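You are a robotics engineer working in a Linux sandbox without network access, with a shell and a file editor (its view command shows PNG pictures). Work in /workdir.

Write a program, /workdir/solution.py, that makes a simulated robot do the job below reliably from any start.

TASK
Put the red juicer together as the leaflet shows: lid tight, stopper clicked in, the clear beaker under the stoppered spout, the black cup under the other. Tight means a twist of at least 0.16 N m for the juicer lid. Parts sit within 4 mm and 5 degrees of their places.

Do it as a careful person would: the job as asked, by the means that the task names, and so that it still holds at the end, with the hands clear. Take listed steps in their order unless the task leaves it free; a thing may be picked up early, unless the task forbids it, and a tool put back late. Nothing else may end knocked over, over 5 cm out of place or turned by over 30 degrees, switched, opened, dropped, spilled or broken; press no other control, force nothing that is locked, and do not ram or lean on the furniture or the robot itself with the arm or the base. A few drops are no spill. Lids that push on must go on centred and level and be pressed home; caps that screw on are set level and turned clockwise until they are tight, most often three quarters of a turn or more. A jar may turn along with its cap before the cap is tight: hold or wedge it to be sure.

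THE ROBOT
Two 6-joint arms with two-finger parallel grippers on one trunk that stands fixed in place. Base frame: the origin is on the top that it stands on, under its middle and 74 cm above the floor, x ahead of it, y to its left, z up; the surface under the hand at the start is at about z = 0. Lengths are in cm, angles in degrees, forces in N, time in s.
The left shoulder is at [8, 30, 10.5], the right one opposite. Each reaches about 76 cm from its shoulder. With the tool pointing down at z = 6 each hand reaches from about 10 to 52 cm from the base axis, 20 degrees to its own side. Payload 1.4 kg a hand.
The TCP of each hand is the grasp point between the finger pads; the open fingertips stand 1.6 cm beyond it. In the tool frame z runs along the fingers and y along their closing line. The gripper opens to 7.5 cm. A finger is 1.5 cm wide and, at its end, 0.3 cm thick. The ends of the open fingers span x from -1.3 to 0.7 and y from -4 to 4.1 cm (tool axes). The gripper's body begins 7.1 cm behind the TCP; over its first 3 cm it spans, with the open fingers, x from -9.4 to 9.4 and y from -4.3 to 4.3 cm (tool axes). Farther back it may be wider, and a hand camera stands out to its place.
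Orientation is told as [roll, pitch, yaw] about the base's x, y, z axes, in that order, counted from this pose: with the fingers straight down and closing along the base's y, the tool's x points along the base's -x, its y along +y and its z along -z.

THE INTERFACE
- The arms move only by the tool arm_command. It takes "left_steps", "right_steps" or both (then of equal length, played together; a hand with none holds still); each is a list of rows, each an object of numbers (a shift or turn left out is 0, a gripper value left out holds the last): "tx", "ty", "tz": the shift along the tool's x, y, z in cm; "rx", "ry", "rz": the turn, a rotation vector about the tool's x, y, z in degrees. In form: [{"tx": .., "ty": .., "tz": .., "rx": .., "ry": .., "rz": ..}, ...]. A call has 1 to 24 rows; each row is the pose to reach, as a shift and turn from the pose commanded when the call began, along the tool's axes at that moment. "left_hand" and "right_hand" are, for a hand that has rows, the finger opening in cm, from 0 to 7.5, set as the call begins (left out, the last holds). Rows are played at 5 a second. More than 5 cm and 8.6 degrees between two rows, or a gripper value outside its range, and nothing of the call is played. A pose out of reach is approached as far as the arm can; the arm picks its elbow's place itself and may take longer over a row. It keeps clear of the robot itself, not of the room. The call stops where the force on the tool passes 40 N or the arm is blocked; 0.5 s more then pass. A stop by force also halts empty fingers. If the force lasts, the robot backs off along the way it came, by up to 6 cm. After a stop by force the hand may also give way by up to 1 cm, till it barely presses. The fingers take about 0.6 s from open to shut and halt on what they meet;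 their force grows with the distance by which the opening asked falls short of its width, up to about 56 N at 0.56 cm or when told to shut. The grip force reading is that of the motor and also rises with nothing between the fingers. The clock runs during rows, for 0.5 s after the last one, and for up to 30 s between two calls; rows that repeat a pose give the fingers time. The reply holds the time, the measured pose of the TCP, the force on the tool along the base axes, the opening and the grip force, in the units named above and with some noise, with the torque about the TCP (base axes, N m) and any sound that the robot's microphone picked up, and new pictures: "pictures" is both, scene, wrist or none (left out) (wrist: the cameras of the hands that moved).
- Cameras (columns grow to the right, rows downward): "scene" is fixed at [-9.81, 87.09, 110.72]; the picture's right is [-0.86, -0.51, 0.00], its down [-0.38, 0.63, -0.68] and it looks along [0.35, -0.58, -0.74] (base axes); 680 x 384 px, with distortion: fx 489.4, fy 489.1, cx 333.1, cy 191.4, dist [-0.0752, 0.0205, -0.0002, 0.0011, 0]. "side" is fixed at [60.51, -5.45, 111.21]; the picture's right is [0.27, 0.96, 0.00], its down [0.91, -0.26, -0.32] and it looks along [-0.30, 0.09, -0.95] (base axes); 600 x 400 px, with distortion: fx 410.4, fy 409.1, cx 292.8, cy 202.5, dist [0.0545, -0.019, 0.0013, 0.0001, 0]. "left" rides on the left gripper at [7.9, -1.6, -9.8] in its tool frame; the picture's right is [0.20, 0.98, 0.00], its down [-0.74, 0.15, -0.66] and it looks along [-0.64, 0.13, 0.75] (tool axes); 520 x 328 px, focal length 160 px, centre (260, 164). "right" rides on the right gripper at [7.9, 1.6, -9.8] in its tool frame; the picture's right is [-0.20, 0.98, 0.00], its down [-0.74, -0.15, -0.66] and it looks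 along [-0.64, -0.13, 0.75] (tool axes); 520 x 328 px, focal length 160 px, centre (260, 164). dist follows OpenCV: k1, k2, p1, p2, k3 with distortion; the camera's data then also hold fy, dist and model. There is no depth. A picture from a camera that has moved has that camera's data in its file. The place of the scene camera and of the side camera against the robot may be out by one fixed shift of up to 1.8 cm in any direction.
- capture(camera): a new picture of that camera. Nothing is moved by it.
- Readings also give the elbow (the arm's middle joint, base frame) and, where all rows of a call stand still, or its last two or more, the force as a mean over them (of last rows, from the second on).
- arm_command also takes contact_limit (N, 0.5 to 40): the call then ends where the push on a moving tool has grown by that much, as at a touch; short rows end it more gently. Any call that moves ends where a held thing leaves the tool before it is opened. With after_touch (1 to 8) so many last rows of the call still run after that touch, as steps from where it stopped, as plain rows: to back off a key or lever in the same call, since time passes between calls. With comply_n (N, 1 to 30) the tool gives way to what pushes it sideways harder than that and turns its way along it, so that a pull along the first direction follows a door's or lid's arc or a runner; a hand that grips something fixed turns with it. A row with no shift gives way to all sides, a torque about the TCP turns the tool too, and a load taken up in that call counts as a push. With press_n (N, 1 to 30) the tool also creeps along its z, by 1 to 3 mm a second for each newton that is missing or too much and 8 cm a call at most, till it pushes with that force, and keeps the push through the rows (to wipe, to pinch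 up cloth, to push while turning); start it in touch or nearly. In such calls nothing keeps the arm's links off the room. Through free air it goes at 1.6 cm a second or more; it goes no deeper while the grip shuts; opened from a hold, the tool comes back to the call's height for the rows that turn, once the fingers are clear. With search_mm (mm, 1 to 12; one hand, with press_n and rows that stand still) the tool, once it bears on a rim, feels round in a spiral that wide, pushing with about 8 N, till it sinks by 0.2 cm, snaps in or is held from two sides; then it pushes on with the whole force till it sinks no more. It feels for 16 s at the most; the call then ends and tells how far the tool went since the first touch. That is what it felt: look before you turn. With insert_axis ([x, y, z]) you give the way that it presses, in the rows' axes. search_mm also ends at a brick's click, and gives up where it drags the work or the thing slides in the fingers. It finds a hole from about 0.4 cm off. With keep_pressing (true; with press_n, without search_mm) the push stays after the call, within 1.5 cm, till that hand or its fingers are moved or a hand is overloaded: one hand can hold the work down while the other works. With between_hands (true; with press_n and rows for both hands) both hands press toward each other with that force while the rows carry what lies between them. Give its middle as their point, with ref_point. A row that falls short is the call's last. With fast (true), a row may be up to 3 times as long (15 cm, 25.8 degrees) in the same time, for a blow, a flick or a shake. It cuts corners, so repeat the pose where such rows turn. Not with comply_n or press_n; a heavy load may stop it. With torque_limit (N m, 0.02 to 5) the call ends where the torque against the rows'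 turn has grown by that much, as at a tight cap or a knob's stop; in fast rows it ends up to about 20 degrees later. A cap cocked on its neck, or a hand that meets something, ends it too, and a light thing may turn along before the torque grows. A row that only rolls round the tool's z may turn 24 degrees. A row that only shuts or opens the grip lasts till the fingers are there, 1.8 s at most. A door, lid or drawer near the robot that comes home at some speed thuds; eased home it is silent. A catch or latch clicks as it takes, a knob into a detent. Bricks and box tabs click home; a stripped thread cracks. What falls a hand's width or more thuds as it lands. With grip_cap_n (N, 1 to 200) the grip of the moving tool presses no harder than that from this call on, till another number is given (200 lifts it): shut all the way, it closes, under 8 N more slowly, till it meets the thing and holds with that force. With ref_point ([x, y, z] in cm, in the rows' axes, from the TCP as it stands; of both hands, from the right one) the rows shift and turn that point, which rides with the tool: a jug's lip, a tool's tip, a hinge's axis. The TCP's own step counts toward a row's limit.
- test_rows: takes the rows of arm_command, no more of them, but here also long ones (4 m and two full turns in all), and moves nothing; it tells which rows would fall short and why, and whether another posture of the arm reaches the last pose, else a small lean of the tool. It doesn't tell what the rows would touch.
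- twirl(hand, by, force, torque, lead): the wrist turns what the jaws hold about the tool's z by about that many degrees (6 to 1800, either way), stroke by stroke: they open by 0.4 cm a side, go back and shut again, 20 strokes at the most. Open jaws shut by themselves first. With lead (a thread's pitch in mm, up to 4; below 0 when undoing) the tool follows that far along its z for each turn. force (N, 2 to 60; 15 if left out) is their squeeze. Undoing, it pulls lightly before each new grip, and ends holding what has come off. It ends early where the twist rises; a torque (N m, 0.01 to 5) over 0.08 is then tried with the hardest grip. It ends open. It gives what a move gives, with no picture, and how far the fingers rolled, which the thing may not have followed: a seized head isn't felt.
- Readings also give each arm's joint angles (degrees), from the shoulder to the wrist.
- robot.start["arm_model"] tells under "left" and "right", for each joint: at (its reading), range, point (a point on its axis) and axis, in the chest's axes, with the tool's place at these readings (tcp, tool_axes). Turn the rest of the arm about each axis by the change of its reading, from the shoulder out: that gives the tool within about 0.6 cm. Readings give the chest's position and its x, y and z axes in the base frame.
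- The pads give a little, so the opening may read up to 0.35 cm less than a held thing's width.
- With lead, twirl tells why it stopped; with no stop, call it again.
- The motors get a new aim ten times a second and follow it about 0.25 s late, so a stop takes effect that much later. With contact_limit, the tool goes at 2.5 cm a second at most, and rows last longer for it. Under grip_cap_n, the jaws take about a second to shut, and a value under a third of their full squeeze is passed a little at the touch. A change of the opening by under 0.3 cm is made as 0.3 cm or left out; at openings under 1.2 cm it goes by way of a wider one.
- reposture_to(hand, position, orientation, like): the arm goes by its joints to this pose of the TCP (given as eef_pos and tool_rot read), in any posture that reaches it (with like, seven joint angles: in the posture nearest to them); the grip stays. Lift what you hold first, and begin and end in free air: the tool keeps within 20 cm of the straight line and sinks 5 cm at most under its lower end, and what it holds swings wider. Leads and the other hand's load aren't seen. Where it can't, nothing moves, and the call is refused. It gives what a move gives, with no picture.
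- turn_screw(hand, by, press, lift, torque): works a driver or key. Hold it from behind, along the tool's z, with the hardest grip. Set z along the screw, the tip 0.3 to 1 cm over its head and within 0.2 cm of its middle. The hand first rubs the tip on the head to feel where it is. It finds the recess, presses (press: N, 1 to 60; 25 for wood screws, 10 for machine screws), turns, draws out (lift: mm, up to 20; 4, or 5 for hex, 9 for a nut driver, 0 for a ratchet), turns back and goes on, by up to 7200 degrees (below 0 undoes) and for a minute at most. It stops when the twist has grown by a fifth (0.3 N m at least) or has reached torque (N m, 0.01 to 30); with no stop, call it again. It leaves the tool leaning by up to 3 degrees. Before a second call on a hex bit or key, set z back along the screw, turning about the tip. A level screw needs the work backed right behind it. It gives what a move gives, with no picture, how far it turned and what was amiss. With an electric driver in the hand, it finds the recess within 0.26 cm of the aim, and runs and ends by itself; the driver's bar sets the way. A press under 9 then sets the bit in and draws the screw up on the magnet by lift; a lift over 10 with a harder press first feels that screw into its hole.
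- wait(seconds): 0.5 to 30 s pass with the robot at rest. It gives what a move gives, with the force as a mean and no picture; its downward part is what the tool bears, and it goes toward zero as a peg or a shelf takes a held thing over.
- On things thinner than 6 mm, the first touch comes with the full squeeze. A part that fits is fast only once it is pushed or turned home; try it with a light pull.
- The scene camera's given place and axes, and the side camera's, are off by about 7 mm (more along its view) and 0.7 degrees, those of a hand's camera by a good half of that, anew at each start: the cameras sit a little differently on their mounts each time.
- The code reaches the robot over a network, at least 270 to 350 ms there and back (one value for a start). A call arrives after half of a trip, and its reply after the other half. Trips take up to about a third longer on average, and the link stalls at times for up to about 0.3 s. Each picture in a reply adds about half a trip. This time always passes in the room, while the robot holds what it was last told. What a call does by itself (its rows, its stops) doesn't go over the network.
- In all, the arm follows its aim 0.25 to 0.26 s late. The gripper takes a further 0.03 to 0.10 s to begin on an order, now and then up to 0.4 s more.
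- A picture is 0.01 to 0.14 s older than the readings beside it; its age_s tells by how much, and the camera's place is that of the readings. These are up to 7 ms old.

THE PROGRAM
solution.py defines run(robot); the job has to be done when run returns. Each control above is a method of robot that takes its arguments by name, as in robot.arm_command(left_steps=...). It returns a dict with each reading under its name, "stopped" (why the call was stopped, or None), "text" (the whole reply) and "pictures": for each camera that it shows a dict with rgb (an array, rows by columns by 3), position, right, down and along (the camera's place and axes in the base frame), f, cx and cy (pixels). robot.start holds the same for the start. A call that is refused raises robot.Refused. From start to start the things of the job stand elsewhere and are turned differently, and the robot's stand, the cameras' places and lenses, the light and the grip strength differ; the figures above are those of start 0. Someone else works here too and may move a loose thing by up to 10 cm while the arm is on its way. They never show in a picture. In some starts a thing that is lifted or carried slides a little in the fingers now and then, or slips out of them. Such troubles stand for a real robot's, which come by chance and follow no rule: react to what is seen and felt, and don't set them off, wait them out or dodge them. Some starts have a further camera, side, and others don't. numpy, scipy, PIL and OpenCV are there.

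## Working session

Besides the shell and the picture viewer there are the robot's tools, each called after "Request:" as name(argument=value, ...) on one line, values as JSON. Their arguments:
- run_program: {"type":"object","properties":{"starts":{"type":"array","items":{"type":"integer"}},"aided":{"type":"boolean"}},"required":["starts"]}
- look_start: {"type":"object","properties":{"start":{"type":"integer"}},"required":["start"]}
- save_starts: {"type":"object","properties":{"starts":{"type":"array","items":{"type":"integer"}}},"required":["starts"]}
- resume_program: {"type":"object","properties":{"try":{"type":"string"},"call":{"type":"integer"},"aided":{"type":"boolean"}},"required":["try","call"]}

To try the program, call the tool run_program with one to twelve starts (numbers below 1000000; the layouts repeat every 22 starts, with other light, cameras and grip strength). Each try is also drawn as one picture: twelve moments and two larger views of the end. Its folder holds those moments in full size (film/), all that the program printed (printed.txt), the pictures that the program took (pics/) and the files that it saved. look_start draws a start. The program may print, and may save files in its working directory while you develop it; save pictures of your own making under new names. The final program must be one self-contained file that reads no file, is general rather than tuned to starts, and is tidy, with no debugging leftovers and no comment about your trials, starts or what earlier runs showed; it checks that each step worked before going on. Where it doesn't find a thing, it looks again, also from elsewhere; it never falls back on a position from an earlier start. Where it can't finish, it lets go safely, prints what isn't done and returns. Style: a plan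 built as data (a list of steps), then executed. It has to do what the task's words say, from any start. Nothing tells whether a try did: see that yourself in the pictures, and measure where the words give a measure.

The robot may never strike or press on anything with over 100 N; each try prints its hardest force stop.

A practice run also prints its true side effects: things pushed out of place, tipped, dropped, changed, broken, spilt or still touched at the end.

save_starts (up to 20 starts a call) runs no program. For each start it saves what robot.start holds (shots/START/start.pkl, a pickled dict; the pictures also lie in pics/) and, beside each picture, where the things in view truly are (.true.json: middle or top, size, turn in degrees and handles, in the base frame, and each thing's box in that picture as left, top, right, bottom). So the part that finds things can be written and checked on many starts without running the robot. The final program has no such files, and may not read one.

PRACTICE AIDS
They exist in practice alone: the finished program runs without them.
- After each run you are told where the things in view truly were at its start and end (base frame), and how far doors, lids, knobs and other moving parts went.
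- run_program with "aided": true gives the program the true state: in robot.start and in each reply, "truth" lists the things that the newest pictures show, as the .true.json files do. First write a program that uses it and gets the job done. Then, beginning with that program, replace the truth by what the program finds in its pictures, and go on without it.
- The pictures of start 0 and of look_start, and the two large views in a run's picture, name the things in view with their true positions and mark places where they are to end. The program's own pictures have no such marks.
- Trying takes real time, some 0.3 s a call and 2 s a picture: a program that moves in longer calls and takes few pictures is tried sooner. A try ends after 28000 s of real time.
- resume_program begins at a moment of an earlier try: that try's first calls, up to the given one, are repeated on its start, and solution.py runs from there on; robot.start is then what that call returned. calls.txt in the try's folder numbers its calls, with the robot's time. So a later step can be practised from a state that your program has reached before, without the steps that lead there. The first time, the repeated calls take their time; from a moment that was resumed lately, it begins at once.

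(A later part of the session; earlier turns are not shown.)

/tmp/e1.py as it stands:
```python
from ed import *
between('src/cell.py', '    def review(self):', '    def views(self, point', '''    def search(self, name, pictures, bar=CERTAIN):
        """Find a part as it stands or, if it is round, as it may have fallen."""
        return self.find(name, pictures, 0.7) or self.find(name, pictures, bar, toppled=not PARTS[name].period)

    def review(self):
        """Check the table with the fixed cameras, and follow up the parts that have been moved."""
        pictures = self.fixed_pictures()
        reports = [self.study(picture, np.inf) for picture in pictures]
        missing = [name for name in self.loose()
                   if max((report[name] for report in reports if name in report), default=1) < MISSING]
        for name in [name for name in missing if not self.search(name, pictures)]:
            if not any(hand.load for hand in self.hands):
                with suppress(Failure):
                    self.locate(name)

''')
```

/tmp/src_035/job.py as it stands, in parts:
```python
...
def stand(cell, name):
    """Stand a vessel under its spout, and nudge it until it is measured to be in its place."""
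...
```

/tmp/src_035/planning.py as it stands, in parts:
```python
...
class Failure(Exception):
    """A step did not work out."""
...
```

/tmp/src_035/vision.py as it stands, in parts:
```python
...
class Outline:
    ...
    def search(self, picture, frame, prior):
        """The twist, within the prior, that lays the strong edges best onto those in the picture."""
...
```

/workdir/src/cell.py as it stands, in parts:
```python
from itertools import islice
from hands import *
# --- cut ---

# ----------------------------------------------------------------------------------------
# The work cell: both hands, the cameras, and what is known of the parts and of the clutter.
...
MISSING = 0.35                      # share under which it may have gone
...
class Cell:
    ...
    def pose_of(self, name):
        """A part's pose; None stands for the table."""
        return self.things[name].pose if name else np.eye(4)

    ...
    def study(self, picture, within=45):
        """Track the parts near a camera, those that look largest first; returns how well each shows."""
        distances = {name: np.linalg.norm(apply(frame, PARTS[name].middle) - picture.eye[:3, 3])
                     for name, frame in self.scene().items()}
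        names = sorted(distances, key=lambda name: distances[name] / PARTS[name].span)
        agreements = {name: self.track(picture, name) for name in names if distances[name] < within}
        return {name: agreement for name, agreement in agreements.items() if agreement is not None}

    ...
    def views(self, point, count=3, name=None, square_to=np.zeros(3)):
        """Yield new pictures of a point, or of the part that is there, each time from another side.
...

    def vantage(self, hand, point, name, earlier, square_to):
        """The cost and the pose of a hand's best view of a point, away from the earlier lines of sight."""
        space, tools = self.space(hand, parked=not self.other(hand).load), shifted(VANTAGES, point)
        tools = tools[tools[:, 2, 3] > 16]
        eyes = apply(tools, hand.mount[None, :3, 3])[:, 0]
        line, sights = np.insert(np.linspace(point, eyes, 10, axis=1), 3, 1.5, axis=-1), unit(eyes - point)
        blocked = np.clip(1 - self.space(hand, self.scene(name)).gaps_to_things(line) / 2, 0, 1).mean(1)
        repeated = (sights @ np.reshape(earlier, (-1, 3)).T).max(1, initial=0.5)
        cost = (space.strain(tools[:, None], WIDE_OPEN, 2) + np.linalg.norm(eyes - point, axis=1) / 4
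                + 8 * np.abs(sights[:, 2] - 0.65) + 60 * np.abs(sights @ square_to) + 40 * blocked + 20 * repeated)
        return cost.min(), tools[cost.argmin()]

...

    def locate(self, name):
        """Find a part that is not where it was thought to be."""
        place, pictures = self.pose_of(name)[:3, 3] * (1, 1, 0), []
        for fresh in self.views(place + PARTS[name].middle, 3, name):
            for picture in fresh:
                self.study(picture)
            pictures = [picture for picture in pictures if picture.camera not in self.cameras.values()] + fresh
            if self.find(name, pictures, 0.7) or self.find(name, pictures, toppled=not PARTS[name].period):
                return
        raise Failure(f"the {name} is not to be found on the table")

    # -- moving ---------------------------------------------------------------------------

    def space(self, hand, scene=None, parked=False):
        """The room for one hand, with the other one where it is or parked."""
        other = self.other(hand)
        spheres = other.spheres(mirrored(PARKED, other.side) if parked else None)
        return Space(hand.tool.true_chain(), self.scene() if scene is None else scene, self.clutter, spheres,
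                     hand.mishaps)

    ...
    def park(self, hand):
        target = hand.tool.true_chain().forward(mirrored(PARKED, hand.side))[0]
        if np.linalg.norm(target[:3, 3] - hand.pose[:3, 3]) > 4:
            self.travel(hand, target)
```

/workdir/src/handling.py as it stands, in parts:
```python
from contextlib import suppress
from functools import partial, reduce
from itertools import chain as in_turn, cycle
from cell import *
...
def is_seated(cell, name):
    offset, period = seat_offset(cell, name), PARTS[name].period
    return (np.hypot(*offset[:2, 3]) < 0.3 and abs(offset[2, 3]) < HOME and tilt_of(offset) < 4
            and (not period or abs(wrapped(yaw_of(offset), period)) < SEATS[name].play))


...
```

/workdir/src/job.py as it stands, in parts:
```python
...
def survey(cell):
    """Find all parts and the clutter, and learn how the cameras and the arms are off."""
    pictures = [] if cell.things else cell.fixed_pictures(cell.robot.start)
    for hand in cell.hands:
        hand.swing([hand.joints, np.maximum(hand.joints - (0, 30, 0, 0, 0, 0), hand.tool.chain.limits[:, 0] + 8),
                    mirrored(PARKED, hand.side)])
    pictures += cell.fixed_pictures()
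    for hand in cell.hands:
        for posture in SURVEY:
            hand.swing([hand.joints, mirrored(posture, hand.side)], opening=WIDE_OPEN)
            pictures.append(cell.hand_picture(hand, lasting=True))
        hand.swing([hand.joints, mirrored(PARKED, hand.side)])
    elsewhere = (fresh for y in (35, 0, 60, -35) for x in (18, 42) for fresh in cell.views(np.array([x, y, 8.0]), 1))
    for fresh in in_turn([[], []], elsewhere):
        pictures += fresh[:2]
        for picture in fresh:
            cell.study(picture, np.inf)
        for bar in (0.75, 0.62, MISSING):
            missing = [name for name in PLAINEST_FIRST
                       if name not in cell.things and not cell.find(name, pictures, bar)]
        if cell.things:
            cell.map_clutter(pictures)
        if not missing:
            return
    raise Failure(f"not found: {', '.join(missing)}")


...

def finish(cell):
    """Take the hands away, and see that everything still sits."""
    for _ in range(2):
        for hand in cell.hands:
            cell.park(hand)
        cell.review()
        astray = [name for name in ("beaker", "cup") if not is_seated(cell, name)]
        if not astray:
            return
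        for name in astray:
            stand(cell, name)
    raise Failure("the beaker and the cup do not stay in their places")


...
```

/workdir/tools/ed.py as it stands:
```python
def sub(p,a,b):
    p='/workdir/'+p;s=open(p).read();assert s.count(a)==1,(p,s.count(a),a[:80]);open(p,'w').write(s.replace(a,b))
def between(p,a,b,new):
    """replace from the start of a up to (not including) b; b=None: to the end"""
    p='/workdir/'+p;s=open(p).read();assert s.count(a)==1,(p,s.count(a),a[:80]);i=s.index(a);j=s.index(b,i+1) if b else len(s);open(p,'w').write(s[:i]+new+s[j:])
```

```bash
cd /workdir; cat >> /tmp/e1.py <<'EOF'
between('src/cell.py', '    def locate(self, name):', '    # -- moving ---', '''    def locate(self, name):
        """Find a part that is not where it was thought to be.  A doubtful find is looked at from near by."""
        hinted = True
        for _ in range(2):
            middle, pictures = self.pose_of(name)[:3, 3] * (1, 1, 0) + PARTS[name].middle, []
            for fresh in self.views(middle, 3, name) if hinted else self.sweep():
                for picture in fresh:
                    self.study(picture)
                pictures = [picture for picture in pictures if picture.camera not in self.cameras.values()][-2:] + fresh
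                if self.search(name, pictures):
                    return
            hinted = pictures and self.search(name, pictures, MISSING)
        if not hinted:
            raise Failure(f"the {name} is not to be found on the table")

''')
sub('src/cell.py', '''    def vantage(self''', '''    def sweep(self):
        """Yield new pictures of one stretch of the table after another."""
        for y, x in product((35, 0, 60, -35), (18, 42)):
            yield from self.views(np.array([x, y, 8.0]), 1)

    def vantage(self''')
sub('src/cell.py', 'from itertools import islice\n', 'from contextlib import suppress\nfrom itertools import islice\n')
sub('src/job.py', '''    elsewhere = (fresh for y in (35, 0, 60, -35) for x in (18, 42) for fresh in cell.views(np.array([x, y, 8.0]), 1))
    for fresh in in_turn([[], []], elsewhere):''', '''    for fresh in in_turn([[], []], cell.sweep()):''')
between('src/job.py', 'def finish(cell):', '# -------', '''def clear_hands(cell):
    for hand in cell.hands:
        cell.park(hand)


def finish(cell):
    """Take the hands away, and see that everything still sits."""
    for _ in range(2):
        clear_hands(cell)
        cell.review()
        astray = [name for name in ("beaker", "cup") if not is_seated(cell, name)]
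        if not astray:
            return clear_hands(cell)
        for name in astray:
            stand(cell, name)
    raise Failure("the beaker and the cup do not stay in their places")


''')
EOF
tools/py /tmp/e1.py; grep -n "product" src/*.py | head -5; cat tools/topple.py; cat tools/lie.py; cat tools/harness.py
```

```text
src/cell.py:197:        for y, x in product((35, 0, 60, -35), (18, 42)):
src/handling.py:142:    for (spot, _), heading in product(free_spots(cell, name, avoid, 4), range(0, 360, 30)):
src/job.py:17:              for length, heading in [(0, 0), *product((5, 10), (135, 180, 225))] if turn or length]
src/planning.py:2:from itertools import pairwise, product
src/planning.py:16:SIDESTEPS = np.array(list(product((0, -1, 1), repeat=3)))
"""dev plan: drop parts on their sides, then have the job code stand them up"""
from harness import *
import handling
def topple(c,name):
    c.dropped=getattr(c,'dropped',set());rng=np.random.default_rng(len(c.dropped)+int(c.pose_of('base')[0,3]*100))
    if name not in c.dropped:
        c.dropped.add(name)
        hand,grip=cheapest([best_grip(name,picking_strains(c,name,c.pose_of(name)))],'x');handling.pick(c,hand,name,grip,PARTS[name].grip)
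        spots=[s for s,_ in free_spots(c,name,disc(1),4)];local=c.things[name].local;sp=c.space(hand,c.scene(name),parked=True)
        T=np.array([standing(*s[:2],3)@PARTS[name].resting(h)@standing(yaw=y)@inverse(local) for s in spots for h in range(0,360,30) for y in range(0,360,30)])
        st=sp.strain(T[:,None],WIDE_OPEN,.5,(name,local))+rng.uniform(0,6,len(T))
        if np.isinf(st.min()): raise Failure('no drop pose')
        c.travel(hand,T[st.argmin()]);c.look(hand,name);hand.set_fingers(PARTS[name].grip.opening+2);hand.load=None
        raise Failure('dropped on purpose')
    if is_toppled(c.pose_of(name)): handling.with_room(c,lambda d:cheapest([best_grip(name,picking_strains(d,name,d.pose_of(name)))],'no grip'),c.pose_of(name)[None,:3,3]);handling.put_aside(c,name,np.empty((0,3)))
    c.fixed_pictures();t=c.robot.truth[INV[name]];print('RESULT',name,'tilt',t['tilt'],fm(t['centre']),'est',fm(apply(c.pose_of(name),PARTS[name].middle)))
def safe(c,name):
    try: job.carry_out(c,'stand up '+name,topple,name) or print('RESULT',name,'FAILED')
    except Failure as f: print('RESULT',name,f)
def plan(names): return job.PLAN[:1]+[('topple',safe,n) for n in names]
"""lie.py part n [full]: share of random lying poses from which the part gets to its seat (kinematically)"""
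from kinsim import *
import kinsim
STEP={s[2]:k for k,s in enumerate(job.PLAN) if len(s)>2};STEP['stopper']=11
def sample(name,i):
    rng=np.random.default_rng(i*31+len(name));L=i%22;c=loadck('/tmp/ks_%d_%d.pkl'%(L,STEP[name]))
    for h in c.hands: h.tool.reading=h.aim=h.tool.reading_for(h.tool.true_chain().forward(mirrored(PARKED,h.side))[0])
    a,b=c.pose_of(name)[:3,3],c.pose_of('base')[:3,3]
    others=cKDTree(np.vstack([apply(f,PARTS[m].skin) for m,f in c.scene(name).items()]+[c.clutter.data]+[circle(5,3,1)+(x,y,0) for x,y in((8,30),(8,-30),(0,0))])[:,:2])
    for _ in range(200):
        p=a+(b-a)*rng.uniform(0,.7)+rng.normal(size=3)*(9 if name in('cup','beaker') else 6);F=standing(*p[:2])@PARTS[name].resting(UPSIDE_DOWN if os.environ.get('UP') else rng.uniform(0,360))
        if others.query(apply(F,PARTS[name].skin)[:,:2])[0].min()>.5 and 8<p[0]<60: break
    c.put(name,None,F,SNUG);return c
if __name__=='__main__':
    name,n=sys.argv[1],int(sys.argv[2]);out=[];t0=time.process_time()
    if len(sys.argv)>3: fake()
    for i in range(n):
        c=sample(name,i);F=c.pose_of(name);m=apply(F,PARTS[name].middle);kinsim.TAG='lie';kinsim.C=c;LOG.clear()
        if len(sys.argv)>3:
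            with contextlib.redirect_stdout(io.StringIO()) as o: ok=job.carry_out(c,'x',job.fit,name)
            r='ok' if ok else 'FAIL '+' '.join(LOG)[:60]+o.getvalue().splitlines()[-1].split(': ')[-1]
        else:
            try: h,g,s=choose_transfer(c,name);r='ok'
            except Failure: r='nogrip' if np.isinf(best_grip(name,picking_strains(c,name,F))[0]) else 'noplace'
        out.append(r if r=='ok' else '%d:%s%s%.0f'%(i,r,fm(m[:2]),np.degrees(np.arctan2(F[1,2],F[0,2]))))
    print(name,'ok %d/%d t%.0f'%(out.count('ok'),n,time.process_time()-t0),' '.join(o for o in out if o!='ok')[:420],flush=True)
"""Dev wrapper: logs to dev.txt, overlays, checkpoints.  go(robot, resume=(run,step), upto=N)"""
import os
for k in('OPENBLAS_NUM_THREADS','OMP_NUM_THREADS'): os.environ[k]='1'
from dev import *
cv2.setNumThreads(1)
import job,handling,cell as cellmod,hands,traceback,functools,resource
from job import *
MODS=[job,handling,cellmod,hands]
class Proxy:
    def __init__(s,robot,n=0): s.r=robot;s.start=robot.start;s.n=n;s.truth={};s.t=0;s.note(robot.start);s.Refused=robot.Refused;s.log=[];s.last={}
    def note(s,r):
        for t in r.get('truth',[]) or []: s.truth[t['name']]=t
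        s.fresh={t['name'] for t in r.get('truth',[]) or []};s.t=r.get('time_s',s.t)
    def __getattr__(s,k):
        if k.startswith('__') or k=='r': raise AttributeError(k)
        def f(**kw):
            r=getattr(s.r,k)(**kw);s.n+=1;s.note(r)
            if 'time_s' in r: s.last=r
            if r.get('stopped'): print('  STOP #%d'%s.n,r['stopped'])
            for x in r:
                if 'heard' in x or 'reach' in x: print('  NOTE #%d'%s.n,x,r[x])
            s.log.append((s.n,k,kw,{a:b for a,b in r.items() if a not in('pictures','text')}));return r
        return f
    def __getstate__(s): return dict(n=s.n,truth=s.truth,start=s.start,log=[],t=s.t,last={},fresh=set())
C=None
def fm(a,n=1): return '('+' '.join('%.*f'%(n,x) for x in np.ravel(a))+')'
def overlay(c,p,tag,ag):
    im=cv2.resize(np.uint8(np.clip(p.image*.8,0,1)**.7*255),None,fx=1.5,fy=1.5,interpolation=cv2.INTER_CUBIC);sc=c.scene();p.refresh()
    for n in ag:
        o=Outline.of_part(p,sc,n,7)
        if len(o.points):
            for q in (o.seen(p,sc[n])[0]+.5)*1.5-.5: cv2.circle(im,np.int32(q*4),3,(0,255,255) if ag[n]>CONFIRMED else (255,0,255),-1,cv2.LINE_AA,2)
    if p.size[0]==520: im=np.ascontiguousarray(im[::-1,::-1])
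    cv2.putText(im,tag,(5,18),0,.55,(255,255,0));cv2.imwrite('ov_%s.jpg'%tag.split()[0],im[...,::-1],[1,88])
INV={v:k for k,v in NAMES.items()}
def rel(c,n,ref):
    """estimated and true pose of n in ref"""
    R=c.robot;T=true_poses(R.truth.values(),99)
    if n not in T or ref not in T or n not in c.things or ref not in c.things: return ''
    a=inverse(T[ref])@T[n];b=inverse(c.pose_of(ref))@c.pose_of(n);P=PARTS[n].period
    mid=apply(b,PARTS[n].middle)[:2]-apply(a,PARTS[n].middle)[:2] if n not in OFF else (b-a)[:2,3]
    return '%s%s true%s%s t%s err%s%s t%.0f'%(n[:3],'' if INV[n] in R.fresh else '?',fm(a[:3,3]),' y%.0f'%wrapped(yaw_of(a),P) if P else '',R.truth[INV[n]]['tilt'],fm([*mid,b[2,3]-a[2,3]]),' y%.0f'%wrapped(yaw_of(b)-yaw_of(a),P) if P else '',tilt_of(b))
def patch(owner,name,before=None,after=None):
    f=getattr(owner,name)
    @functools.wraps(f)
    def g(*a,**k):
        if before: before(*a,**k)
        r=f(*a,**k)
        if after: after(r,*a,**k)
        return r
    setattr(owner,name,g)
    if owner in MODS:
        for m in MODS:
            if getattr(m,name,None) is f: setattr(m,name,g)
def N(): return '#%d'%C.robot.n
def studied(ag,c,p,within=0):
    c.nl=getattr(c,'nl',0)+1;held=[h.load for h in c.hands if h.load]
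    print('  L%d %s'%(c.nl,N()),' '.join('%s%.0f'%(n[:3],100*a) for n,a in ag.items()),*['| '+rel(c,n,'base') for n in held or [n for n in getattr(c,'watch',()) if n in ag]]);overlay(c,p,'%03d %s'%(c.nl,N()),ag)
patch(Cell,'study',after=studied)
def found(r,c,name,pics,bar=0,toppled=False):
    if (not r and bar<.4) or C.step: print('  find',N(),name,bar,toppled,r,fm(apply(c.pose_of(name),PARTS[name].middle))+' tilt%.0f'%tilt_of(c.pose_of(name)) if r else '','true',fm(C.robot.truth[INV[name]]['centre']) if INV[name] in C.robot.truth else '','cpu%.0f'%time.process_time())
patch(Cell,'find',after=found)
patch(Cell,'measure',after=lambda r,c,n:print('  measured',N(),rel(c,n,'base'),'est',fm(seat_offset(c,n)[:2,3],2),'baseyaw%.1f'%wrapped(yaw_of(c.pose_of('base'))-c.robot.truth['juicer base']['yaw'])))
patch(handling,'nudge',lambda c,n,a:print('  nudge',N(),n,fm(a[:2],2)))
patch(handling,'grasp',after=lambda r,c,h,n,g:n in('beaker','cup') and print('  grasp',h.side,'closing',fm((inverse(c.pose_of('base'))@h.pose)[:2,1]),'at',fm((inverse(c.pose_of('base'))@h.pose)[:2,3]),'tilt%.0f'%(180-tilt_of(h.pose))))
patch(Cell,'locate',lambda c,n:print('  locate',N(),n))
patch(handling,'transfer',lambda c,n,h,g,s:print(' transfer',N(),n,h.side,'tilt%.0f'%(180-tilt_of(g)),'from',fm(c.pose_of(n)[:3,3],0),'to',s.on or fm(s.local[:2,3],0)))
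patch(handling,'put_aside',lambda c,n,a:print(' aside',N(),n))
patch(handling,'inspect',after=lambda r,c,h,n,g:print('  inspected',N(),rel(c,n,'base')))
patch(handling,'squeeze',after=lambda r,h,g,n:print('  squeeze',N(),n,h.opening))
patch(handling,'let_go',lambda c:print(' let_go',N()))
patch(job,'best_course',after=lambda r,c:print('  best_course','stay' if r is None else '%d%s'%(sum(wrapped(yaw_of(b)-yaw_of(a)) for a,b in zip(r,r[1:])),fm((r[-1]-r[0])[:2,3],0)),'base',fm(c.pose_of('base')[:2,3]),'%.0f'%yaw_of(c.pose_of('base')),'cpu%.0f'%time.process_time()))
patch(handling,'reach',lambda c,h,n,g,o:n in('base','lid') and print('  reach',N(),n,h.side,'tilt%.0f'%(180-tilt_of(g))))
patch(job,'wiper_skew',after=lambda r,c:print('  skew',N(),'%.1f'%r,rel(c,'wiper','drum')))
patch(job,'wind_up',after=lambda r,*a:print('  wind_up',N(),r))
patch(job,'best_pinch',after=lambda r,c:print('  pinch',N(),r[0].side,'dip%.0f'%(tilt_of(r[1])-90),'heading%.0f'%np.degrees(np.arctan2(r[1][1,2],r[1][0,2]))))
patch(Hand,'set_fingers',after=lambda r,h,o,f=0:o==0 and C.step==11 and print('  fingers',N(),f,h.opening))
def force(h): return fm(C.robot.last.get(h.side+'_force',[0]),0)
def lowered(r,p,floor,*a): print('  lower',N(),'h%.2f floor%.1f'%(p.height(),floor),'off',fm((p.thing.pose-p.goal(p.yaw))[:2,3],2),'F',force(p.hand))
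patch(Placing,'lower',after=lowered)
for nm in('aim_again','find_key','sinks'): patch(Placing,nm,after=lambda r,p,*a,nm=nm:print('  ',nm,N(),'h%.2f'%p.height()))
patch(Hand,'feel_round',after=lambda r,h,mm:print('  feel',N(),mm,[(k,v) for k,v in C.robot.last.items() if not k.startswith(('left_','right_','chest','time','text','truth','pict','left j','right j')) and v]))
def pathed(r,sp,*a):
    if r is None: pickle.dump((sp,a),open('nopath%d.pkl'%C.robot.n,'wb'));print('  nopath',N())
patch(Space,'path',after=pathed)
patch(Space,'escape',after=lambda r,*a:print('  escape',N(),len(r)))
import fcntl,ctypes,gc
LOCK=[]
def lock(c,*a,**k_):
    while not c.step and not LOCK:
        for k in range(2):
            f=open('/tmp/survey%d.lock'%k,'w')
            try: fcntl.flock(f,fcntl.LOCK_EX|fcntl.LOCK_NB);LOCK.append(f);return
            except OSError: f.close()
        time.sleep(1)
patch(Cell,'find',lock)
def status(c,args):
    gc.collect();ctypes.CDLL('libc.so.6').malloc_trim(0)
    while LOCK: LOCK.pop().close()
    for n in (args or ['base'])[:1]:
        if n!='base': print('   =',rel(c,n,'base'))
def final(c):
    R=c.robot
    for cam in ('scene','side'): R.capture(camera=cam)
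    T=true_poses(R.truth.values(),99)
    if 'base' not in T: return
    whole=assembled(np.eye(4));whole['beaker']=standing(-10.8);out=[]
    for n in SEATS:
        if n not in T: out.append(n+'?');continue
        on=SEATS[n].on if SEATS[n].on in T else 'base';d=inverse(whole[n])@whole[on]@inverse(T[on])@T[n];P=PARTS[n].period;y=wrapped(yaw_of(d),P) if P else 0;t=R.truth[INV[n]]['tilt']
        bad=np.linalg.norm(d[:3,3])>.39 or abs(y)>4 or t>4 or (n=='lid' and d[2,3]>-.1)
        out.append(('!!' if bad else '')+n[:3]+(fm(d[:3,3])+'y%.0f t%d'%(y,t) if bad else '%.2f'%np.linalg.norm(d[:3,3])))
    print('FINAL',' '.join(out))
def go(robot,resume=None,upto=None,plan=None,side=True,fix=None):
    global C
    t0=time.time();first=0;out=sys.stdout;sys.stdout=open('dev.txt','w',1);plan=(plan or job.PLAN)[:upto]
    if resume:
        c=pickle.load(open(glob.glob('/workdir/runs/%s*/ck%d.pkl'%resume)[0],'rb'));R=c.robot;R.r=robot;R.Refused=robot.Refused;first=resume[1];c.__dict__.setdefault('screwed',0)
    else:
        R=Proxy(robot)
        if not side: R.start={**R.start,'pictures':{k:v for k,v in R.start['pictures'].items() if k!='side'}}
        c=Cell(R)
    C=c;res='done'
    if fix: fix(c)
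    stamp=lambda:'call %d sim%.0f real%.0f cpu%.0f'%(R.n,R.t,time.time()-t0,time.process_time())
    try:
        for k,step in list(enumerate(plan))[first:]:
            c.step=k;pickle.dump(c,open('ck%d.pkl'%k,'wb'));print('STEP',k,step[1].__name__,*step[2:],stamp())
            if not job.carry_out(c,*step):
                res='GAVE UP at %d %s'%(k,step[0]);break
            status(c,step[2:])
        else: pickle.dump(c,open('ck%d.pkl'%len(plan),'wb'))
    except Exception: traceback.print_exc(file=sys.stdout);res='CRASH'
    try: final(c)
    except Exception: traceback.print_exc(file=sys.stdout)
    print('END',res,stamp(),'MB%d'%(resource.getrusage(0).ru_maxrss/1024))
    pickle.dump(R.log,open('log.pkl','wb'));sys.stdout=out;print(res)
```

```bash
cd /workdir; cat src/planning.py src/hands.py
```

```text
from functools import cache, partial
from itertools import pairwise, product
from scipy.sparse.csgraph import dijkstra
from scipy.spatial.distance import cdist
from kinematics import *
# --- cut ---

# ----------------------------------------------------------------------------------------
# Free space, paths and the choice of grips.
# ----------------------------------------------------------------------------------------

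FAR = 3.0                           # clearances are told up to here
HEADINGS = np.arange(0, 360, 10.0)
TILTS = np.arange(10, 81, 5.0)
DETOURS = ((0, 5), (0, 12), (0, 20), (6, 1), (6, 8))        # so far back along the fingers, and so far up
SIDESTEPS = np.array(list(product((0, -1, 1), repeat=3)))


class Failure(Exception):
    """A step did not work out."""


def gaps(tree, points, radii):
    return tree.query(points, eps=0.05, distance_upper_bound=FAR + radii.max())[0] - radii


def cramp(rooms):
    """A cost that grows as the gaps to the obstacles close."""
    return (1.5 / np.maximum(rooms + 0.1, 0.1) - 1.5 / (FAR + 0.1)).sum(-1)


class Route:
    """The search for a way between two postures that keeps a margin, or as much room as there is near its ends."""

    def __init__(self, chain, clearances, ends, margin):
        self.chain, self.clearances, self.ends, self.margin = chain, clearances, np.array(ends), margin
        self.tools, self.rooms = chain.forward(self.ends)[0], clearances(self.ends)
        self.leeway = min(3, chain.leeway(self.ends).min() - 1)

    def free(self, postures):
        away = cdist(self.chain.forward(postures)[0][:, :3, 3], self.tools[:, :3, 3])
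        needed = np.minimum(self.margin, (self.rooms - 0.25 + 0.15 * away[..., None]).min(1))
        return (self.clearances(postures) > needed).all(1) & (self.chain.leeway(postures) > self.leeway)

    def passable(self, a, b):
        postures = np.linspace(a, b, int(np.abs(a - b).max() / 2) + 9)[1:-1]
        return all(self.free(postures[first::7]).all() for first in (3, 0, 6, 1, 5, 2, 4))

    def over_the_top(self):
        """The shortest way through a few postures above the ends, or None; legs are only tried when needed."""
        drawn = [shifted(self.tools @ pose(-back * UP), rise * UP) for back, rise in DETOURS]
        folded = [self.ends + (0, -lift, bend, 0, 0, 0) for lift, bend in ((12, 0), (25, 0), (25, 15), (40, 15))]
        raised = [self.ends * (1, 0, 0, 0, 1, 1) + (0, *angles, 0, 0) for angles in ((-40, 105, 60), (-25, 75, 65))]
        nodes = np.vstack([*self.chain.solve(np.array(drawn)), *folded, *raised])
        nodes = np.vstack([self.ends, nodes[self.free(nodes)]])
        lengths, passable = cdist(nodes, nodes) ** 1.1 + 30, cache(lambda a, b: self.passable(nodes[a], nodes[b]))
        while (before := dijkstra(lengths, indices=1, return_predecessors=True)[1])[0] >= 0:
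            way = [0]
            while way[-1] != 1:
                way.append(before[way[-1]])
            blocked = next((leg for leg in pairwise(way) if not passable(*leg)), None)
            if blocked is None:
                return list(nodes[way])
            lengths[blocked] = lengths[blocked[::-1]] = 0
        return None

    def extend(self, tree, target):
        """Add to a tree of ways the one that gets as near to a posture as it can; returns whether it got there."""
        way = tree[np.linalg.norm([way[-1] - target for way in tree], axis=1).argmin()]
        postures, count = np.linspace(way[-1], target, int(np.abs(way[-1] - target).max() / 1.5) + 3)[1:], 0
        while count < len(postures) and (free := self.free(postures[count:count + 6])).all():
            count += 6
        count += free.argmin()
        if count >= len(postures):
            tree.append([*way, target])
        elif count > 1:
            tree.append([*way, postures[count - 2]])
        return count >= len(postures)

    def by_exploring(self, rounds=250):
        """Grow a tree of ways from each end until the two meet; returns the straightened way, or None."""
        trees, random = [[[end]] for end in self.ends], np.random.default_rng(0)
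        for own, other in [trees, trees[::-1]] * rounds:
            self.extend(own, own[random.integers(len(own))][-1] + random.normal(size=6) * random.uniform(3, 30))
            if self.extend(other, own[-1][-1]):
                way, rest = [self.ends[0]], trees[0][-1][1:] + trees[1][-1][-2::-1]
                while rest:
                    skip = next((k for k in range(len(rest) - 1, 0, -1) if self.passable(way[-1], rest[k])), 0)
                    way, rest = way + [rest[skip]], rest[skip + 1:]
                return way
        return None


class Space:
    """What one arm has to keep clear of: the table, parts, clutter, the mast and the other arm."""

    def __init__(self, chain, parts, clutter, other_arm, mishaps):
        self.chain, self.parts, self.clutter, self.mishaps = chain, parts, clutter, mishaps
        self.robot = np.vstack([MAST_SPHERES + (0, 0, 0, 1), other_arm + (0, 0, 0, 3)])

    def gaps_to_things(self, spheres):
        """For each set of spheres, its narrowest gap to the clutter and to each part."""
        points, radii = spheres[..., :3], spheres[..., 3]
        rooms = [gaps(self.clutter, points, radii + 1.2).min(-1)]
        for name, frame in self.parts.items():
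            part, local, room = PARTS[name], apply(inverse(frame), points), np.full(radii.shape, FAR)
            near = ((np.hypot(local[..., 0], local[..., 1]) < part.radius + FAR + radii)
                    & (np.abs(local[..., 2] - part.height / 2) < part.height / 2 + FAR + radii))
            if near.any():
                room[near] = gaps(part.tree, local[near], radii[near])
            rooms.append(room.min(-1))
        return np.minimum(np.stack(rooms, axis=-1), FAR)

    def clearances(self, joints, opening, load=None):
        """For each posture, the gap to each obstacle; load is a held part's name and pose in the tool."""
        tools = self.chain.forward(joints)[0]
        hand = self.chain.hand_spheres(tools, opening)
        if load:
            skin = apply(load[1], PARTS[load[0]].skin)
            hand = np.concatenate([hand, carried(tools, np.insert(skin, 3, 0.4, axis=1))], axis=1)
        spheres = np.concatenate([hand, self.chain.link_spheres(joints)], axis=1)
        rooms = [(spheres[..., 2] - spheres[..., 3]).min(1)]
        for mine, theirs in ((spheres, self.robot), (hand, self.chain.column + (0, 0, 0, 1.6))):
            flat = mine.reshape(-1, 4)
            apart = (cdist(flat[:, :3], theirs[:, :3]) - theirs[:, 3]).min(1) - flat[:, 3]
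            rooms.append(apart.reshape(len(mine), -1).min(1))
        return np.c_[np.minimum(np.transpose(rooms), FAR), self.gaps_to_things(spheres)]

    def strain(self, tools, opening, least=0.2, load=None):
        """How cramped each series of tool poses is for the arm; infinite where it cannot be played."""
        joints = self.chain.solve(tools)
        leeway = self.chain.leeway(joints).min(1)
        cost = np.where(leeway > 4, (np.maximum(30 - leeway, 0) / 12) ** 2, np.inf)
        for mishap in self.mishaps:
            apart = ((tools - mishap)[..., :3, :] * (3, 3, 3, 0.25)) ** 2
            cost += 5 * np.exp(-apart.sum((-1, -2)).min(1) / 2)
        rooms = np.full((len(tools), len(self.parts) + 4), FAR)
        for postures in np.swapaxes(joints, 0, 1):
            live = np.isfinite(cost) & (rooms.min(1) > least)
            if live.any():
                rooms[live] = np.minimum(rooms[live], self.clearances(postures[live], opening, load))
        return np.where(rooms.min(1) > least, cost + cramp(rooms), np.inf)

    def escape(self, posture, clearances):
        """Postures that lead in small steps from a cramped one to where there is more room."""
        steps, shifts = [posture], np.outer((0.5, 1), SIDESTEPS).reshape(2, -1, 3)
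        for _ in range(12):
            options = self.chain.solve(shifted(self.chain.forward(steps[-1])[0], shifts))
            halfway, whole = (cramp(clearances(postures)) for postures in options)
            cost = halfway + whole + np.maximum(12 - self.chain.leeway(options[1]), 0)
            if cost.min() > cost[0] - 0.03:
                break
            steps.append(options[1, cost.argmin()])
        return steps

    def path(self, start, goal, opening, load=None):
        """Postures that lead from start to goal along straight lines of the joints, or None."""
        clearances = partial(self.clearances, opening=opening, load=load)
        for margin in (2.9, 1.7):
            if way := Route(self.chain, clearances, (start, goal), margin).over_the_top():
                return way
        first, last = self.escape(start, clearances), self.escape(goal, clearances)
        for margin in (1.7, 0.9, 0.4):
            route = Route(self.chain, clearances, (first[-1], last[-1]), margin)
            if way := route.over_the_top() or route.by_exploring():
                return [*first[:-1], *way, *last[-2::-1]]
        return None

    def strains(self, name, frame, way, opening, least):
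        """The strain of each grip on a part that moves from a pose along a straight way."""
        result = np.full(awkwardness(name).shape, np.inf)
        usable = np.broadcast_to(np.isfinite(awkwardness(name)).any(-1, keepdims=True), result.shape)
        tools = shifted(frame @ grips(name)[usable][:, None], np.linspace(0, 1, 3)[:, None] * way)
        result[usable] = self.strain(tools, opening, least)
        return result


@cache
def grips(name):
    """Tool poses on a part, by tilt, side of the rim and heading."""
    poses = [PARTS[name].grip.poses(HEADINGS, tilt) for tilt in TILTS]
    return np.reshape(poses, (len(TILTS), -1, len(HEADINGS), 4, 4))


@cache
def awkwardness(name):
    """A cost for each grip: infinite where the open hand would meet the part itself or the table under it."""
    part = PARTS[name]
    finger = FINGER_SPHERES + (0, part.grip.opening / 2, 0, 0)
    camera = np.c_[HAND_CAMERA * [(1, 1, 1), (1, -1, 1)], (2.1, 2.1)]
    spheres = carried(grips(name), np.vstack([finger, finger * (1, -1, 1, 1), PALM_SPHERES, camera]))
    room = np.minimum(gaps(part.tree, spheres[..., :3], spheres[..., 3]).min(-1), 0.6)
    above_table = (spheres[..., 2] - spheres[..., 3]).min(-1)
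    return np.where((room > 0.05) & (above_table > 0.5), 5 * (0.6 - room) + TILTS[:, None, None] / 40, np.inf)


def turned(strains, degrees):
    """The strains of the same grips once the part is turned about its axis."""
    return np.roll(strains, -round(degrees / HEADINGS[1]), axis=-1)


def fitting_turns(name):
    """The turns about its own axis that leave a part as it was."""
    return np.arange(0, 360, PARTS[name].period or HEADINGS[1])


def best_grip(name, pickings, placings=None):
    """Of strains by hand for taking and for leaving a part: the least sum, its hand and its grip."""
    options = []
    for hand, picking in pickings.items():
        placing = np.min([turned(placings[hand], turn) for turn in fitting_turns(name)], axis=0) if placings else 0
        total = picking + placing + awkwardness(name)
        options.append((total.min(), hand, grips(name)[np.unravel_index(total.argmin(), total.shape)]))
    return min(options, key=lambda option: option[0])
from finding import *
# --- cut ---

# ----------------------------------------------------------------------------------------
# One arm with its gripper and camera.  All poses given to it are true poses of the tool.
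# ----------------------------------------------------------------------------------------

WIDE_OPEN = 7.5
ROWS_PER_CALL = 24
BRISK, CARRYING, GENTLE = spreads(4.2, 7.2), spreads(3.2, 5.5), spreads(0.8, 3.0)     # longest rows
PARKED = np.array([-45, -42, 122, 38, 90, 0.0])


def read_pose(reply, side):
    return pose(reply[f"{side}_eef_pos"], euler("xyz", *reply[f"{side}_tool_rot"]) @ TOOL_DOWN)


def mirrored(joints, side):
    """A posture of the left arm, for the arm on the given side."""
    return joints if side == "left" else (joints - (0, 0, 0, 0, 180, 0)) * (-1, 1, 1, 1, -1, -1)


def paced(poses, longest):
    """Indices into finely spaced poses that make rows which start and end slowly."""
    shifts = np.linalg.norm(np.diff(poses[:, :3, 3], axis=0), axis=1)
    turns = np.linalg.norm(turn_of(poses[1:, :3, :3] @ np.swapaxes(poses[:-1, :3, :3], 1, 2)), axis=1)
    effort = np.r_[0, np.cumsum(np.maximum(shifts / longest[0], turns / longest[3]))]
    count = int(effort[-1]) + 3
    speeds = np.minimum(np.minimum(np.arange(count), np.arange(count)[::-1]) / 3 + 1 / 3, 1)
    marks = np.cumsum(speeds) / speeds.sum() * effort[-1]
    return np.minimum(np.searchsorted(effort, marks), len(poses) - 1)


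class Hand:
    def __init__(self, robot, side, belief):
        self.robot, self.side, self.belief = robot, side, belief
        self.aim = read_pose(robot.start, side)         # the pose last commanded, as the motors count
        self.tool = Tool(belief, Chain(side, robot.start), self.aim)
        self.mount = inverse(self.aim) @ camera_pose(robot.start["pictures"][side])
        self.camera = Frame(belief, self.tool, self.mount, spreads(0.3, 0.35))
        self.opening, self.twist, self.sounds = robot.start[f"{side}_grip_width"], 0.0, ""
        self.load = None                                # the name of the part that it carries
        self.mishaps = []                               # poses at which a step has failed

    @property
    def pose(self):
        return self.tool.pose

    @property
    def joints(self):
        return self.tool.true_chain().solve(self.pose)

    def spheres(self, joints=None):
        """Rough spheres around the whole arm, as it stands or in a given posture."""
        chain = self.tool.true_chain()
        joints = self.joints if joints is None else joints
        fingers = beads((-1, 0, -2), (-4, 0, -6), 6.0)
        return np.vstack([carried(chain.forward(joints)[0], np.vstack([fingers, chain.palm])),
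                          chain.link_spheres(joints), chain.column])

    def command(self, readings, origin, opening=None, **options):
        """Play rows that lead from an origin to the given poses.  Returns whether they were cut short."""
        steps = inverse(origin) @ np.array(readings)
        shifts, turns = steps[:, :3, 3], turn_of(steps)
        rows = np.c_[shifts, np.degrees(turns)].tolist()
        options[f"{self.side}_steps"] = [dict(zip(("tx", "ty", "tz", "rx", "ry", "rz"), row)) for row in rows]
        if opening is not None:
            options[f"{self.side}_hand"] = float(np.clip(opening, 0, WIDE_OPEN))
        try:
            reply = self.robot.arm_command(**options)
        except self.robot.Refused as refusal:
            raise Failure(f"a move of the {self.side} hand was refused ({refusal})") from refusal
        self.tool.moved_to(read_pose(reply, self.side))
        self.opening, self.twist = reply[f"{self.side}_grip_width"], reply[f"{self.side}_moment"][2]
        self.sounds += str(reply.get("heard") or "")
        stopped = reply["stopped"] or ""
        short = bool(stopped) or any("out of reach" in key for key in reply)
        self.aim = self.tool.reading if short else self.aim @ pose(shifts[-1], rotation(turns[-1]))
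        if "left the tool" in stopped:
            name, self.load = self.load or "grip", None
            raise Failure(f"the {self.side} hand lost the {name}")
        if stopped and not options.keys() & {"torque_limit", "search_mm"}:
            raise Failure(stopped)
        return short

    def follow(self, poses, **options):
        """Move through true poses, counted from where the tool has got to."""
        readings, origin = [self.tool.reading_for(target) for target in poses], self.tool.reading
        for first in range(0, len(readings), ROWS_PER_CALL):
            batch = readings[first:first + ROWS_PER_CALL]
            if self.command(batch, origin, **options):
                return True
            origin = batch[-1]
        return False

    def glide(self, *targets, pace=GENTLE):
        """Move along straight lines through poses."""
        legs = [(start, twist_between(start, end)) for start, end in zip((self.pose, *targets), targets)]
        poses = np.array([nudged(start, share * twist) for start, twist in legs for share in np.linspace(0, 1, 100)])
        self.follow(poses[paced(poses, pace)])

    def haul(self, *targets, within):
        """Glide with a load that makes the arm give, and pull on until it has followed."""
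        self.glide(*targets, pace=1.5 * GENTLE)
        for _ in range(3):
            if not self.is_at(targets[-1], within):
                self.glide(targets[-1], pace=1.5 * GENTLE)

    def swing(self, postures, **options):
        """Move through free air along straight lines of the joints."""
        joints = np.vstack([np.linspace(a, b, int(6 * np.abs(a - b).max()) + 2)
                            for a, b in zip(postures, postures[1:])])
        poses = self.tool.true_chain().forward(joints)[0]
        self.follow(poses[paced(poses, CARRYING if self.load else BRISK)], **options)
        self.aim = self.tool.reading

    def settle(self, target, point=(0, 0, 0)):
        """Work off what friction leaves between the tool and a target; returns whether it got near.

        What counts most is the place of a point that rides with the tool.
        """
        for _ in range(4):
            miss = twist_between(self.pose @ pose(point), target @ pose(point))
            if (np.abs(miss) > spreads(0.1, 0.7)).any():
                self.follow([target])
        self.aim = self.tool.reading
        return self.is_at(target, spreads(0.55, 4))

    def is_at(self, target, within):
        return (np.abs(twist_between(self.pose, target)) < within).all()

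    def lean(self, target, rows=2):
        """Go toward a near pose while in touch with something, without building up side force.

        The command is set beyond the target by the present lag, within bounds.
        """
        lag = np.clip(twist_between(self.tool.reading, self.aim), -spreads(0.4, 1.2), spreads(0.4, 1.2))
        self.aim_at(nudged(self.tool.reading_for(target), lag), rows)

    def aim_at(self, reading, rows):
        twist = twist_between(self.aim, reading)
        rows = max(rows, int(np.abs(twist / CARRYING).max() * 1.8) + 1)
        return self.command([nudged(self.aim, share * twist) for share in np.linspace(0, 1, rows + 1)[1:]], self.aim)

    def relax(self):
        """Take back the push of a command that lies beyond where the tool has got to."""
        self.aim_at(self.tool.reading, 2)

    def feel_round(self, millimetres):
        """Press down lightly and spiral outward till the held part sinks."""
        down = (-self.pose[2, :3]).tolist()
        self.command([self.aim] * 2, self.aim, press_n=4, search_mm=millimetres, insert_axis=down)
        self.aim = self.tool.reading

    def set_fingers(self, opening, force=200):
        self.command([self.aim] * 2, self.aim, opening, grip_cap_n=force)

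    def capture(self):
        """A picture from the hand's camera, with the hand's own shape hidden."""
        data = self.robot.capture(camera=self.side)["pictures"][self.side]
        self.tool.moved_to(camera_pose(data) @ inverse(self.mount))
        picture = Picture(data, self.camera)
        self.hide_from(picture)
        return picture

    def hide_from(self, picture):
        for piece in FINGER:
            for side in (-1, 1):
                picture.hide_hull(apply(self.pose, (np.array(piece) + (0, self.opening / 2, 0)) * (1, side, 1)))
        for xs, ys, zs in (((-9.2, 0.7), (-6.2, 6.2), (-8, -6.3)), ((-8.5, 0), (-4.5, 4.5), (-13, -8))):
            picture.hide_hull(apply(self.pose, [(x, y, z) for x in xs for y in ys for z in zs]))

    def check_mount(self, picture):
        """Learn from the open fingers' edges how the camera sits on the hand."""
        points, tangents = along_lines(FINGER_EDGES[:, 0], FINGER_EDGES[:, 1], 0.1)
        points = points + (0, self.opening / 2, 0)
        outline = Outline(np.vstack([points, points * (1, -1, 1)]), np.vstack([tangents, tangents * (-1, 1, -1)]),
                          np.full((2 * len(points), 3), 0.7))
        outline.weights *= 0.3
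        jacobian = relative_jacobian(self.tool, self.camera)
        prior = self.belief.doubt(jacobian) + MODEL_ERROR
        twist, posterior, agreement = outline.fit(picture, self.pose, prior, outline.search(picture, self.pose, prior))
        if agreement > 0.7:
            self.belief.update(jacobian, prior, twist, posterior)
        picture.refresh()
```

```bash
cd /workdir; nproc; free -m | head -2; ls /tmp/ks_*_*.pkl | wc -l; cat tools/kinsim.py; cat tools/dt.py
```

```text
2
               total        used        free      shared  buff/cache   available
Mem:            3984         351        3324          13         571        3633
322
"""Kinematic play-through of the real job code, with paths: kinsim.py [-v] [-m seed] layout|RUN:step ..."""
import os
for k in('OPENBLAS_NUM_THREADS','OMP_NUM_THREADS'): os.environ[k]='1'
from dev import *
import job,handling,hands,cell as cellmod,io,contextlib,traceback
from job import *
class Proxy: pass
class U(pickle.Unpickler):
    def find_class(s,m,n): return Proxy if n=='Proxy' else super().find_class(m,n)
def layout(k):
    fs=[f for f in sorted(glob.glob('/workdir/runs/02[1-9]_start*/ck1.pkl')+glob.glob('/workdir/runs/0[3-9]*_start*/ck1.pkl')) if int(f.split('start')[1].split('/')[0])%22==k]
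    return fs
def loadck(f):
    c=U(open(f,'rb')).load();c.__dict__.setdefault('screwed',0)
    for h in c.hands: h.__dict__.setdefault('mishaps',[])
    P=c.clutter.data;A=np.vstack([h.spheres(mirrored(PARKED,h.side)) for h in c.hands]);c.clutter=cKDTree(P[((cdist(P,A[:,:3])-A[:,3]).min(1)>4.5)&(cdist(P[:,:2],[(8,30),(8,-30)]).min(1)>12)])
    return c
def fm(a,n=0): return '('+' '.join('%.*f'%(n,x) for x in np.ravel(a))+')'
LOG=[];V=False
def log(s):
    LOG.append(s)
    if V: print(s,file=sys.stderr,flush=True)
def command(h,readings,origin,opening=None,**o):
    r=h.aim@inverse(origin)@np.array(readings)[-1];h.tool.reading=h.aim=pose(r[:3,3],rotation(turn_of(r)))
    if opening is not None: h.opening=opening
    return False
def fake():
    Hand.command=command
    Cell.look=lambda c,h,n=None:set(c.things);Cell.review=lambda c:None
    def squeeze(h,g,n): h.opening=g.width
    def inspect(c,h,n,gs): c.put(n,*gs[0])
    handling.squeeze=job.squeeze=squeeze;handling.inspect=job.inspect=inspect
    def insert(p): p.hand.glide(p.tool(max(p.floor(),0)*UP))
    Placing.insert=Placing.set_down=insert;job.TOLERANCES=(-1,.3,.3);Cell.measure=lambda c,n:None;Placing.aim_again=lambda p,r:None
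    sk=[0,6]
    def skew(c):
        for f in c.views(apply(c.pose_of('wiper'),PARTS['wiper'].middle),1,'wiper'): pass
        return sk.pop() if sk else 0
    job.wiper_skew=skew;Cell.hand_picture=lambda c,h,lasting=False:None;Cell.fixed_pictures=lambda c:[]
    def wind(h): return 1
    job.wind_up=wind
    sf=Hand.set_fingers
    def setf(h,o,force=200):
        sf(h,o,force)
        if o==0: h.opening=4.8;h.sounds='snap'
    Hand.set_fingers=setf
    fo=Hand.follow
    def follow(h,poses,**o):
        fo(h,poses);return 'torque_limit' in o and C.screwed>200
    Hand.follow=follow
    tr=handling.transfer
    def transfer(c,n,h,g,s):
        log('%s:%s%.0f%s'%(n[:3],h.side[0],180-tilt_of(g),'' if s.on else '>'+fm(s.local[:2,3])));tr(c,n,h,g,s)
    handling.transfer=job.transfer=transfer
    bt=job.best_course
    def best_course(c):
        t0=time.process_time();r=bt(c);log('stay' if r is None else 'move%d%s(t%.0f)'%(sum(wrapped(yaw_of(b)-yaw_of(a)) for a,b in zip(r,r[1:])),fm((r[-1]-r[0])[:2,3]),time.process_time()-t0));return r
    job.best_course=best_course
    pa=Space.path
    def path(sp,*a):
        t0=time.process_time();r=pa(sp,*a);t=time.process_time()-t0
        if r is None: pickle.dump((sp,a),open('/tmp/nopath_%s.pkl'%TAG,'wb'));log('NOPATH')
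        elif t>2: log('~%.0f'%t)
        return r
    Space.path=path
def play(c,first=1):
    global C;C=c;LOG.clear();t0=time.process_time();res='ok'
    for k,step in list(enumerate(job.PLAN))[first:]:
        out=io.StringIO();pickle.dump(c,open('/tmp/ks_%s_%d.pkl'%(TAG,k),'wb'))
        with contextlib.redirect_stdout(out): ok=job.carry_out(c,*step)
        for l in dict.fromkeys(out.getvalue().splitlines()): log('['+l.split(': ')[-1]+']')
        if not ok: res='FAIL%d'%k;break
    return '%s t%.0f '%(res,time.process_time()-t0)+' '.join(LOG)
def shake(c,seed):
    """move the base and two parts a little, as another start's estimate or a co-worker would"""
    rng=np.random.default_rng(seed)
    for n in rng.choice([n for n in c.things if n!='base'],2,replace=False):
        for _ in range(50):
            F=shifted(c.pose_of(n),np.r_[rng.uniform(-7,7,2),0])@standing(yaw=rng.uniform(-20,20));P=apply(F,PARTS[n].skin)
            others=np.vstack([apply(f,PARTS[m].skin) for m,f in c.scene(n).items()]+[c.clutter.data]+[h.tool.chain.column[:,:3]+(5,0,0) for h in c.hands])
            if cKDTree(others[:,:2]).query(P[:,:2])[0].min()>2.5 and 12<F[0,3]<54: c.put(n,None,F,SNUG);break
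    c.put('base',None,twisted(c.pose_of('base'),np.r_[rng.normal(size=2)*.3,0,0,0,rng.normal()*.02]),SNUG)
if __name__=='__main__':
    fake();args=sys.argv[1:];seed=None
    if '-v' in args: V=True;args.remove('-v')
    if '-m' in args: i=args.index('-m');seed=int(args[i+1]);del args[i:i+2]
    for a in args:
        TAG=a.replace(':','_').replace('/','')
        try:
            if ':' in a: run,k=a.split(':');c=loadck('/workdir/runs/%s/ck%s.pkl'%(run,k));k=int(k)
            else: fs=layout(int(a));c=loadck(fs[-1] if seed is None else fs[seed%len(fs)]);k=1
            if seed is not None: shake(c,seed*100+int(a))
            print(a,play(c,k),flush=True)
        except Exception: print(a,'CRASH',' '.join(LOG));traceback.print_exc()
"""detection test on survey datasets: dt.py [k n] -> datasets k::n"""
from ds import *
cv2.setNumThreads(1)
from job import PLAINEST_FIRST
k,n=map(int,sys.argv[1:3]) if len(sys.argv)>2 else (0,1)
for f in SETS[k::n]:
  for side in (True,False):
    c,T,V=raw(f,side);P=true_poses(T.values(),99);t=time.process_time();o=[]
    for bar in (.75,.62,MISSING):
        miss=[m for m in PLAINEST_FIRST if m not in c.things and not c.find(m,V,bar)];o.append(','.join(m[:3] for m in miss))
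    off=np.median([(c.pose_of(m)-P[m])[:2,3] for m in c.things if m in P],axis=0)
    e={m:np.linalg.norm((c.pose_of(m)-P[m])[:2,3]-off) for m in c.things if m in P}
    print(f.split('/')[-2],side,o,'worst %s %.1f'%max(e.items(),key=lambda x:x[1]),'t%.0f'%(time.process_time()-t),flush=True)
```

```bash
cd /workdir; (timeout 560 tools/py tools/dt.py 0 6 2>&1 | tail -12; timeout 400 tools/py tools/lie.py auger 8 full 2>&1 | tail -3) > /tmp/a.txt & (for p in pusher stopper cup; do timeout 280 tools/py tools/lie.py $p 8 full 2>&1 | tail -3; done) > /tmp/b.txt & wait; cat /tmp/a.txt /tmp/b.txt
```

```text
019_start1 True ['str', '', ''] worst beaker 0.2 t21
019_start1 False ['str', '', ''] worst drum 0.3 t10
019_start12 True ['str,dru', '', ''] worst drum 0.3 t18
019_start12 False ['str,dru', '', ''] worst drum 0.3 t15
auger ok 8/8 t32 
pusher ok 7/8 t116 2:FAIL there is no room to put the stopper aside.(34 19)-29
stopper ok 6/8 t85 3:FAIL no grip takes the stopper to its place.(35 18)-9 4:FAIL no grip takes the stopper to its place.(38 -5)29
cup ok 8/8 t52 
```

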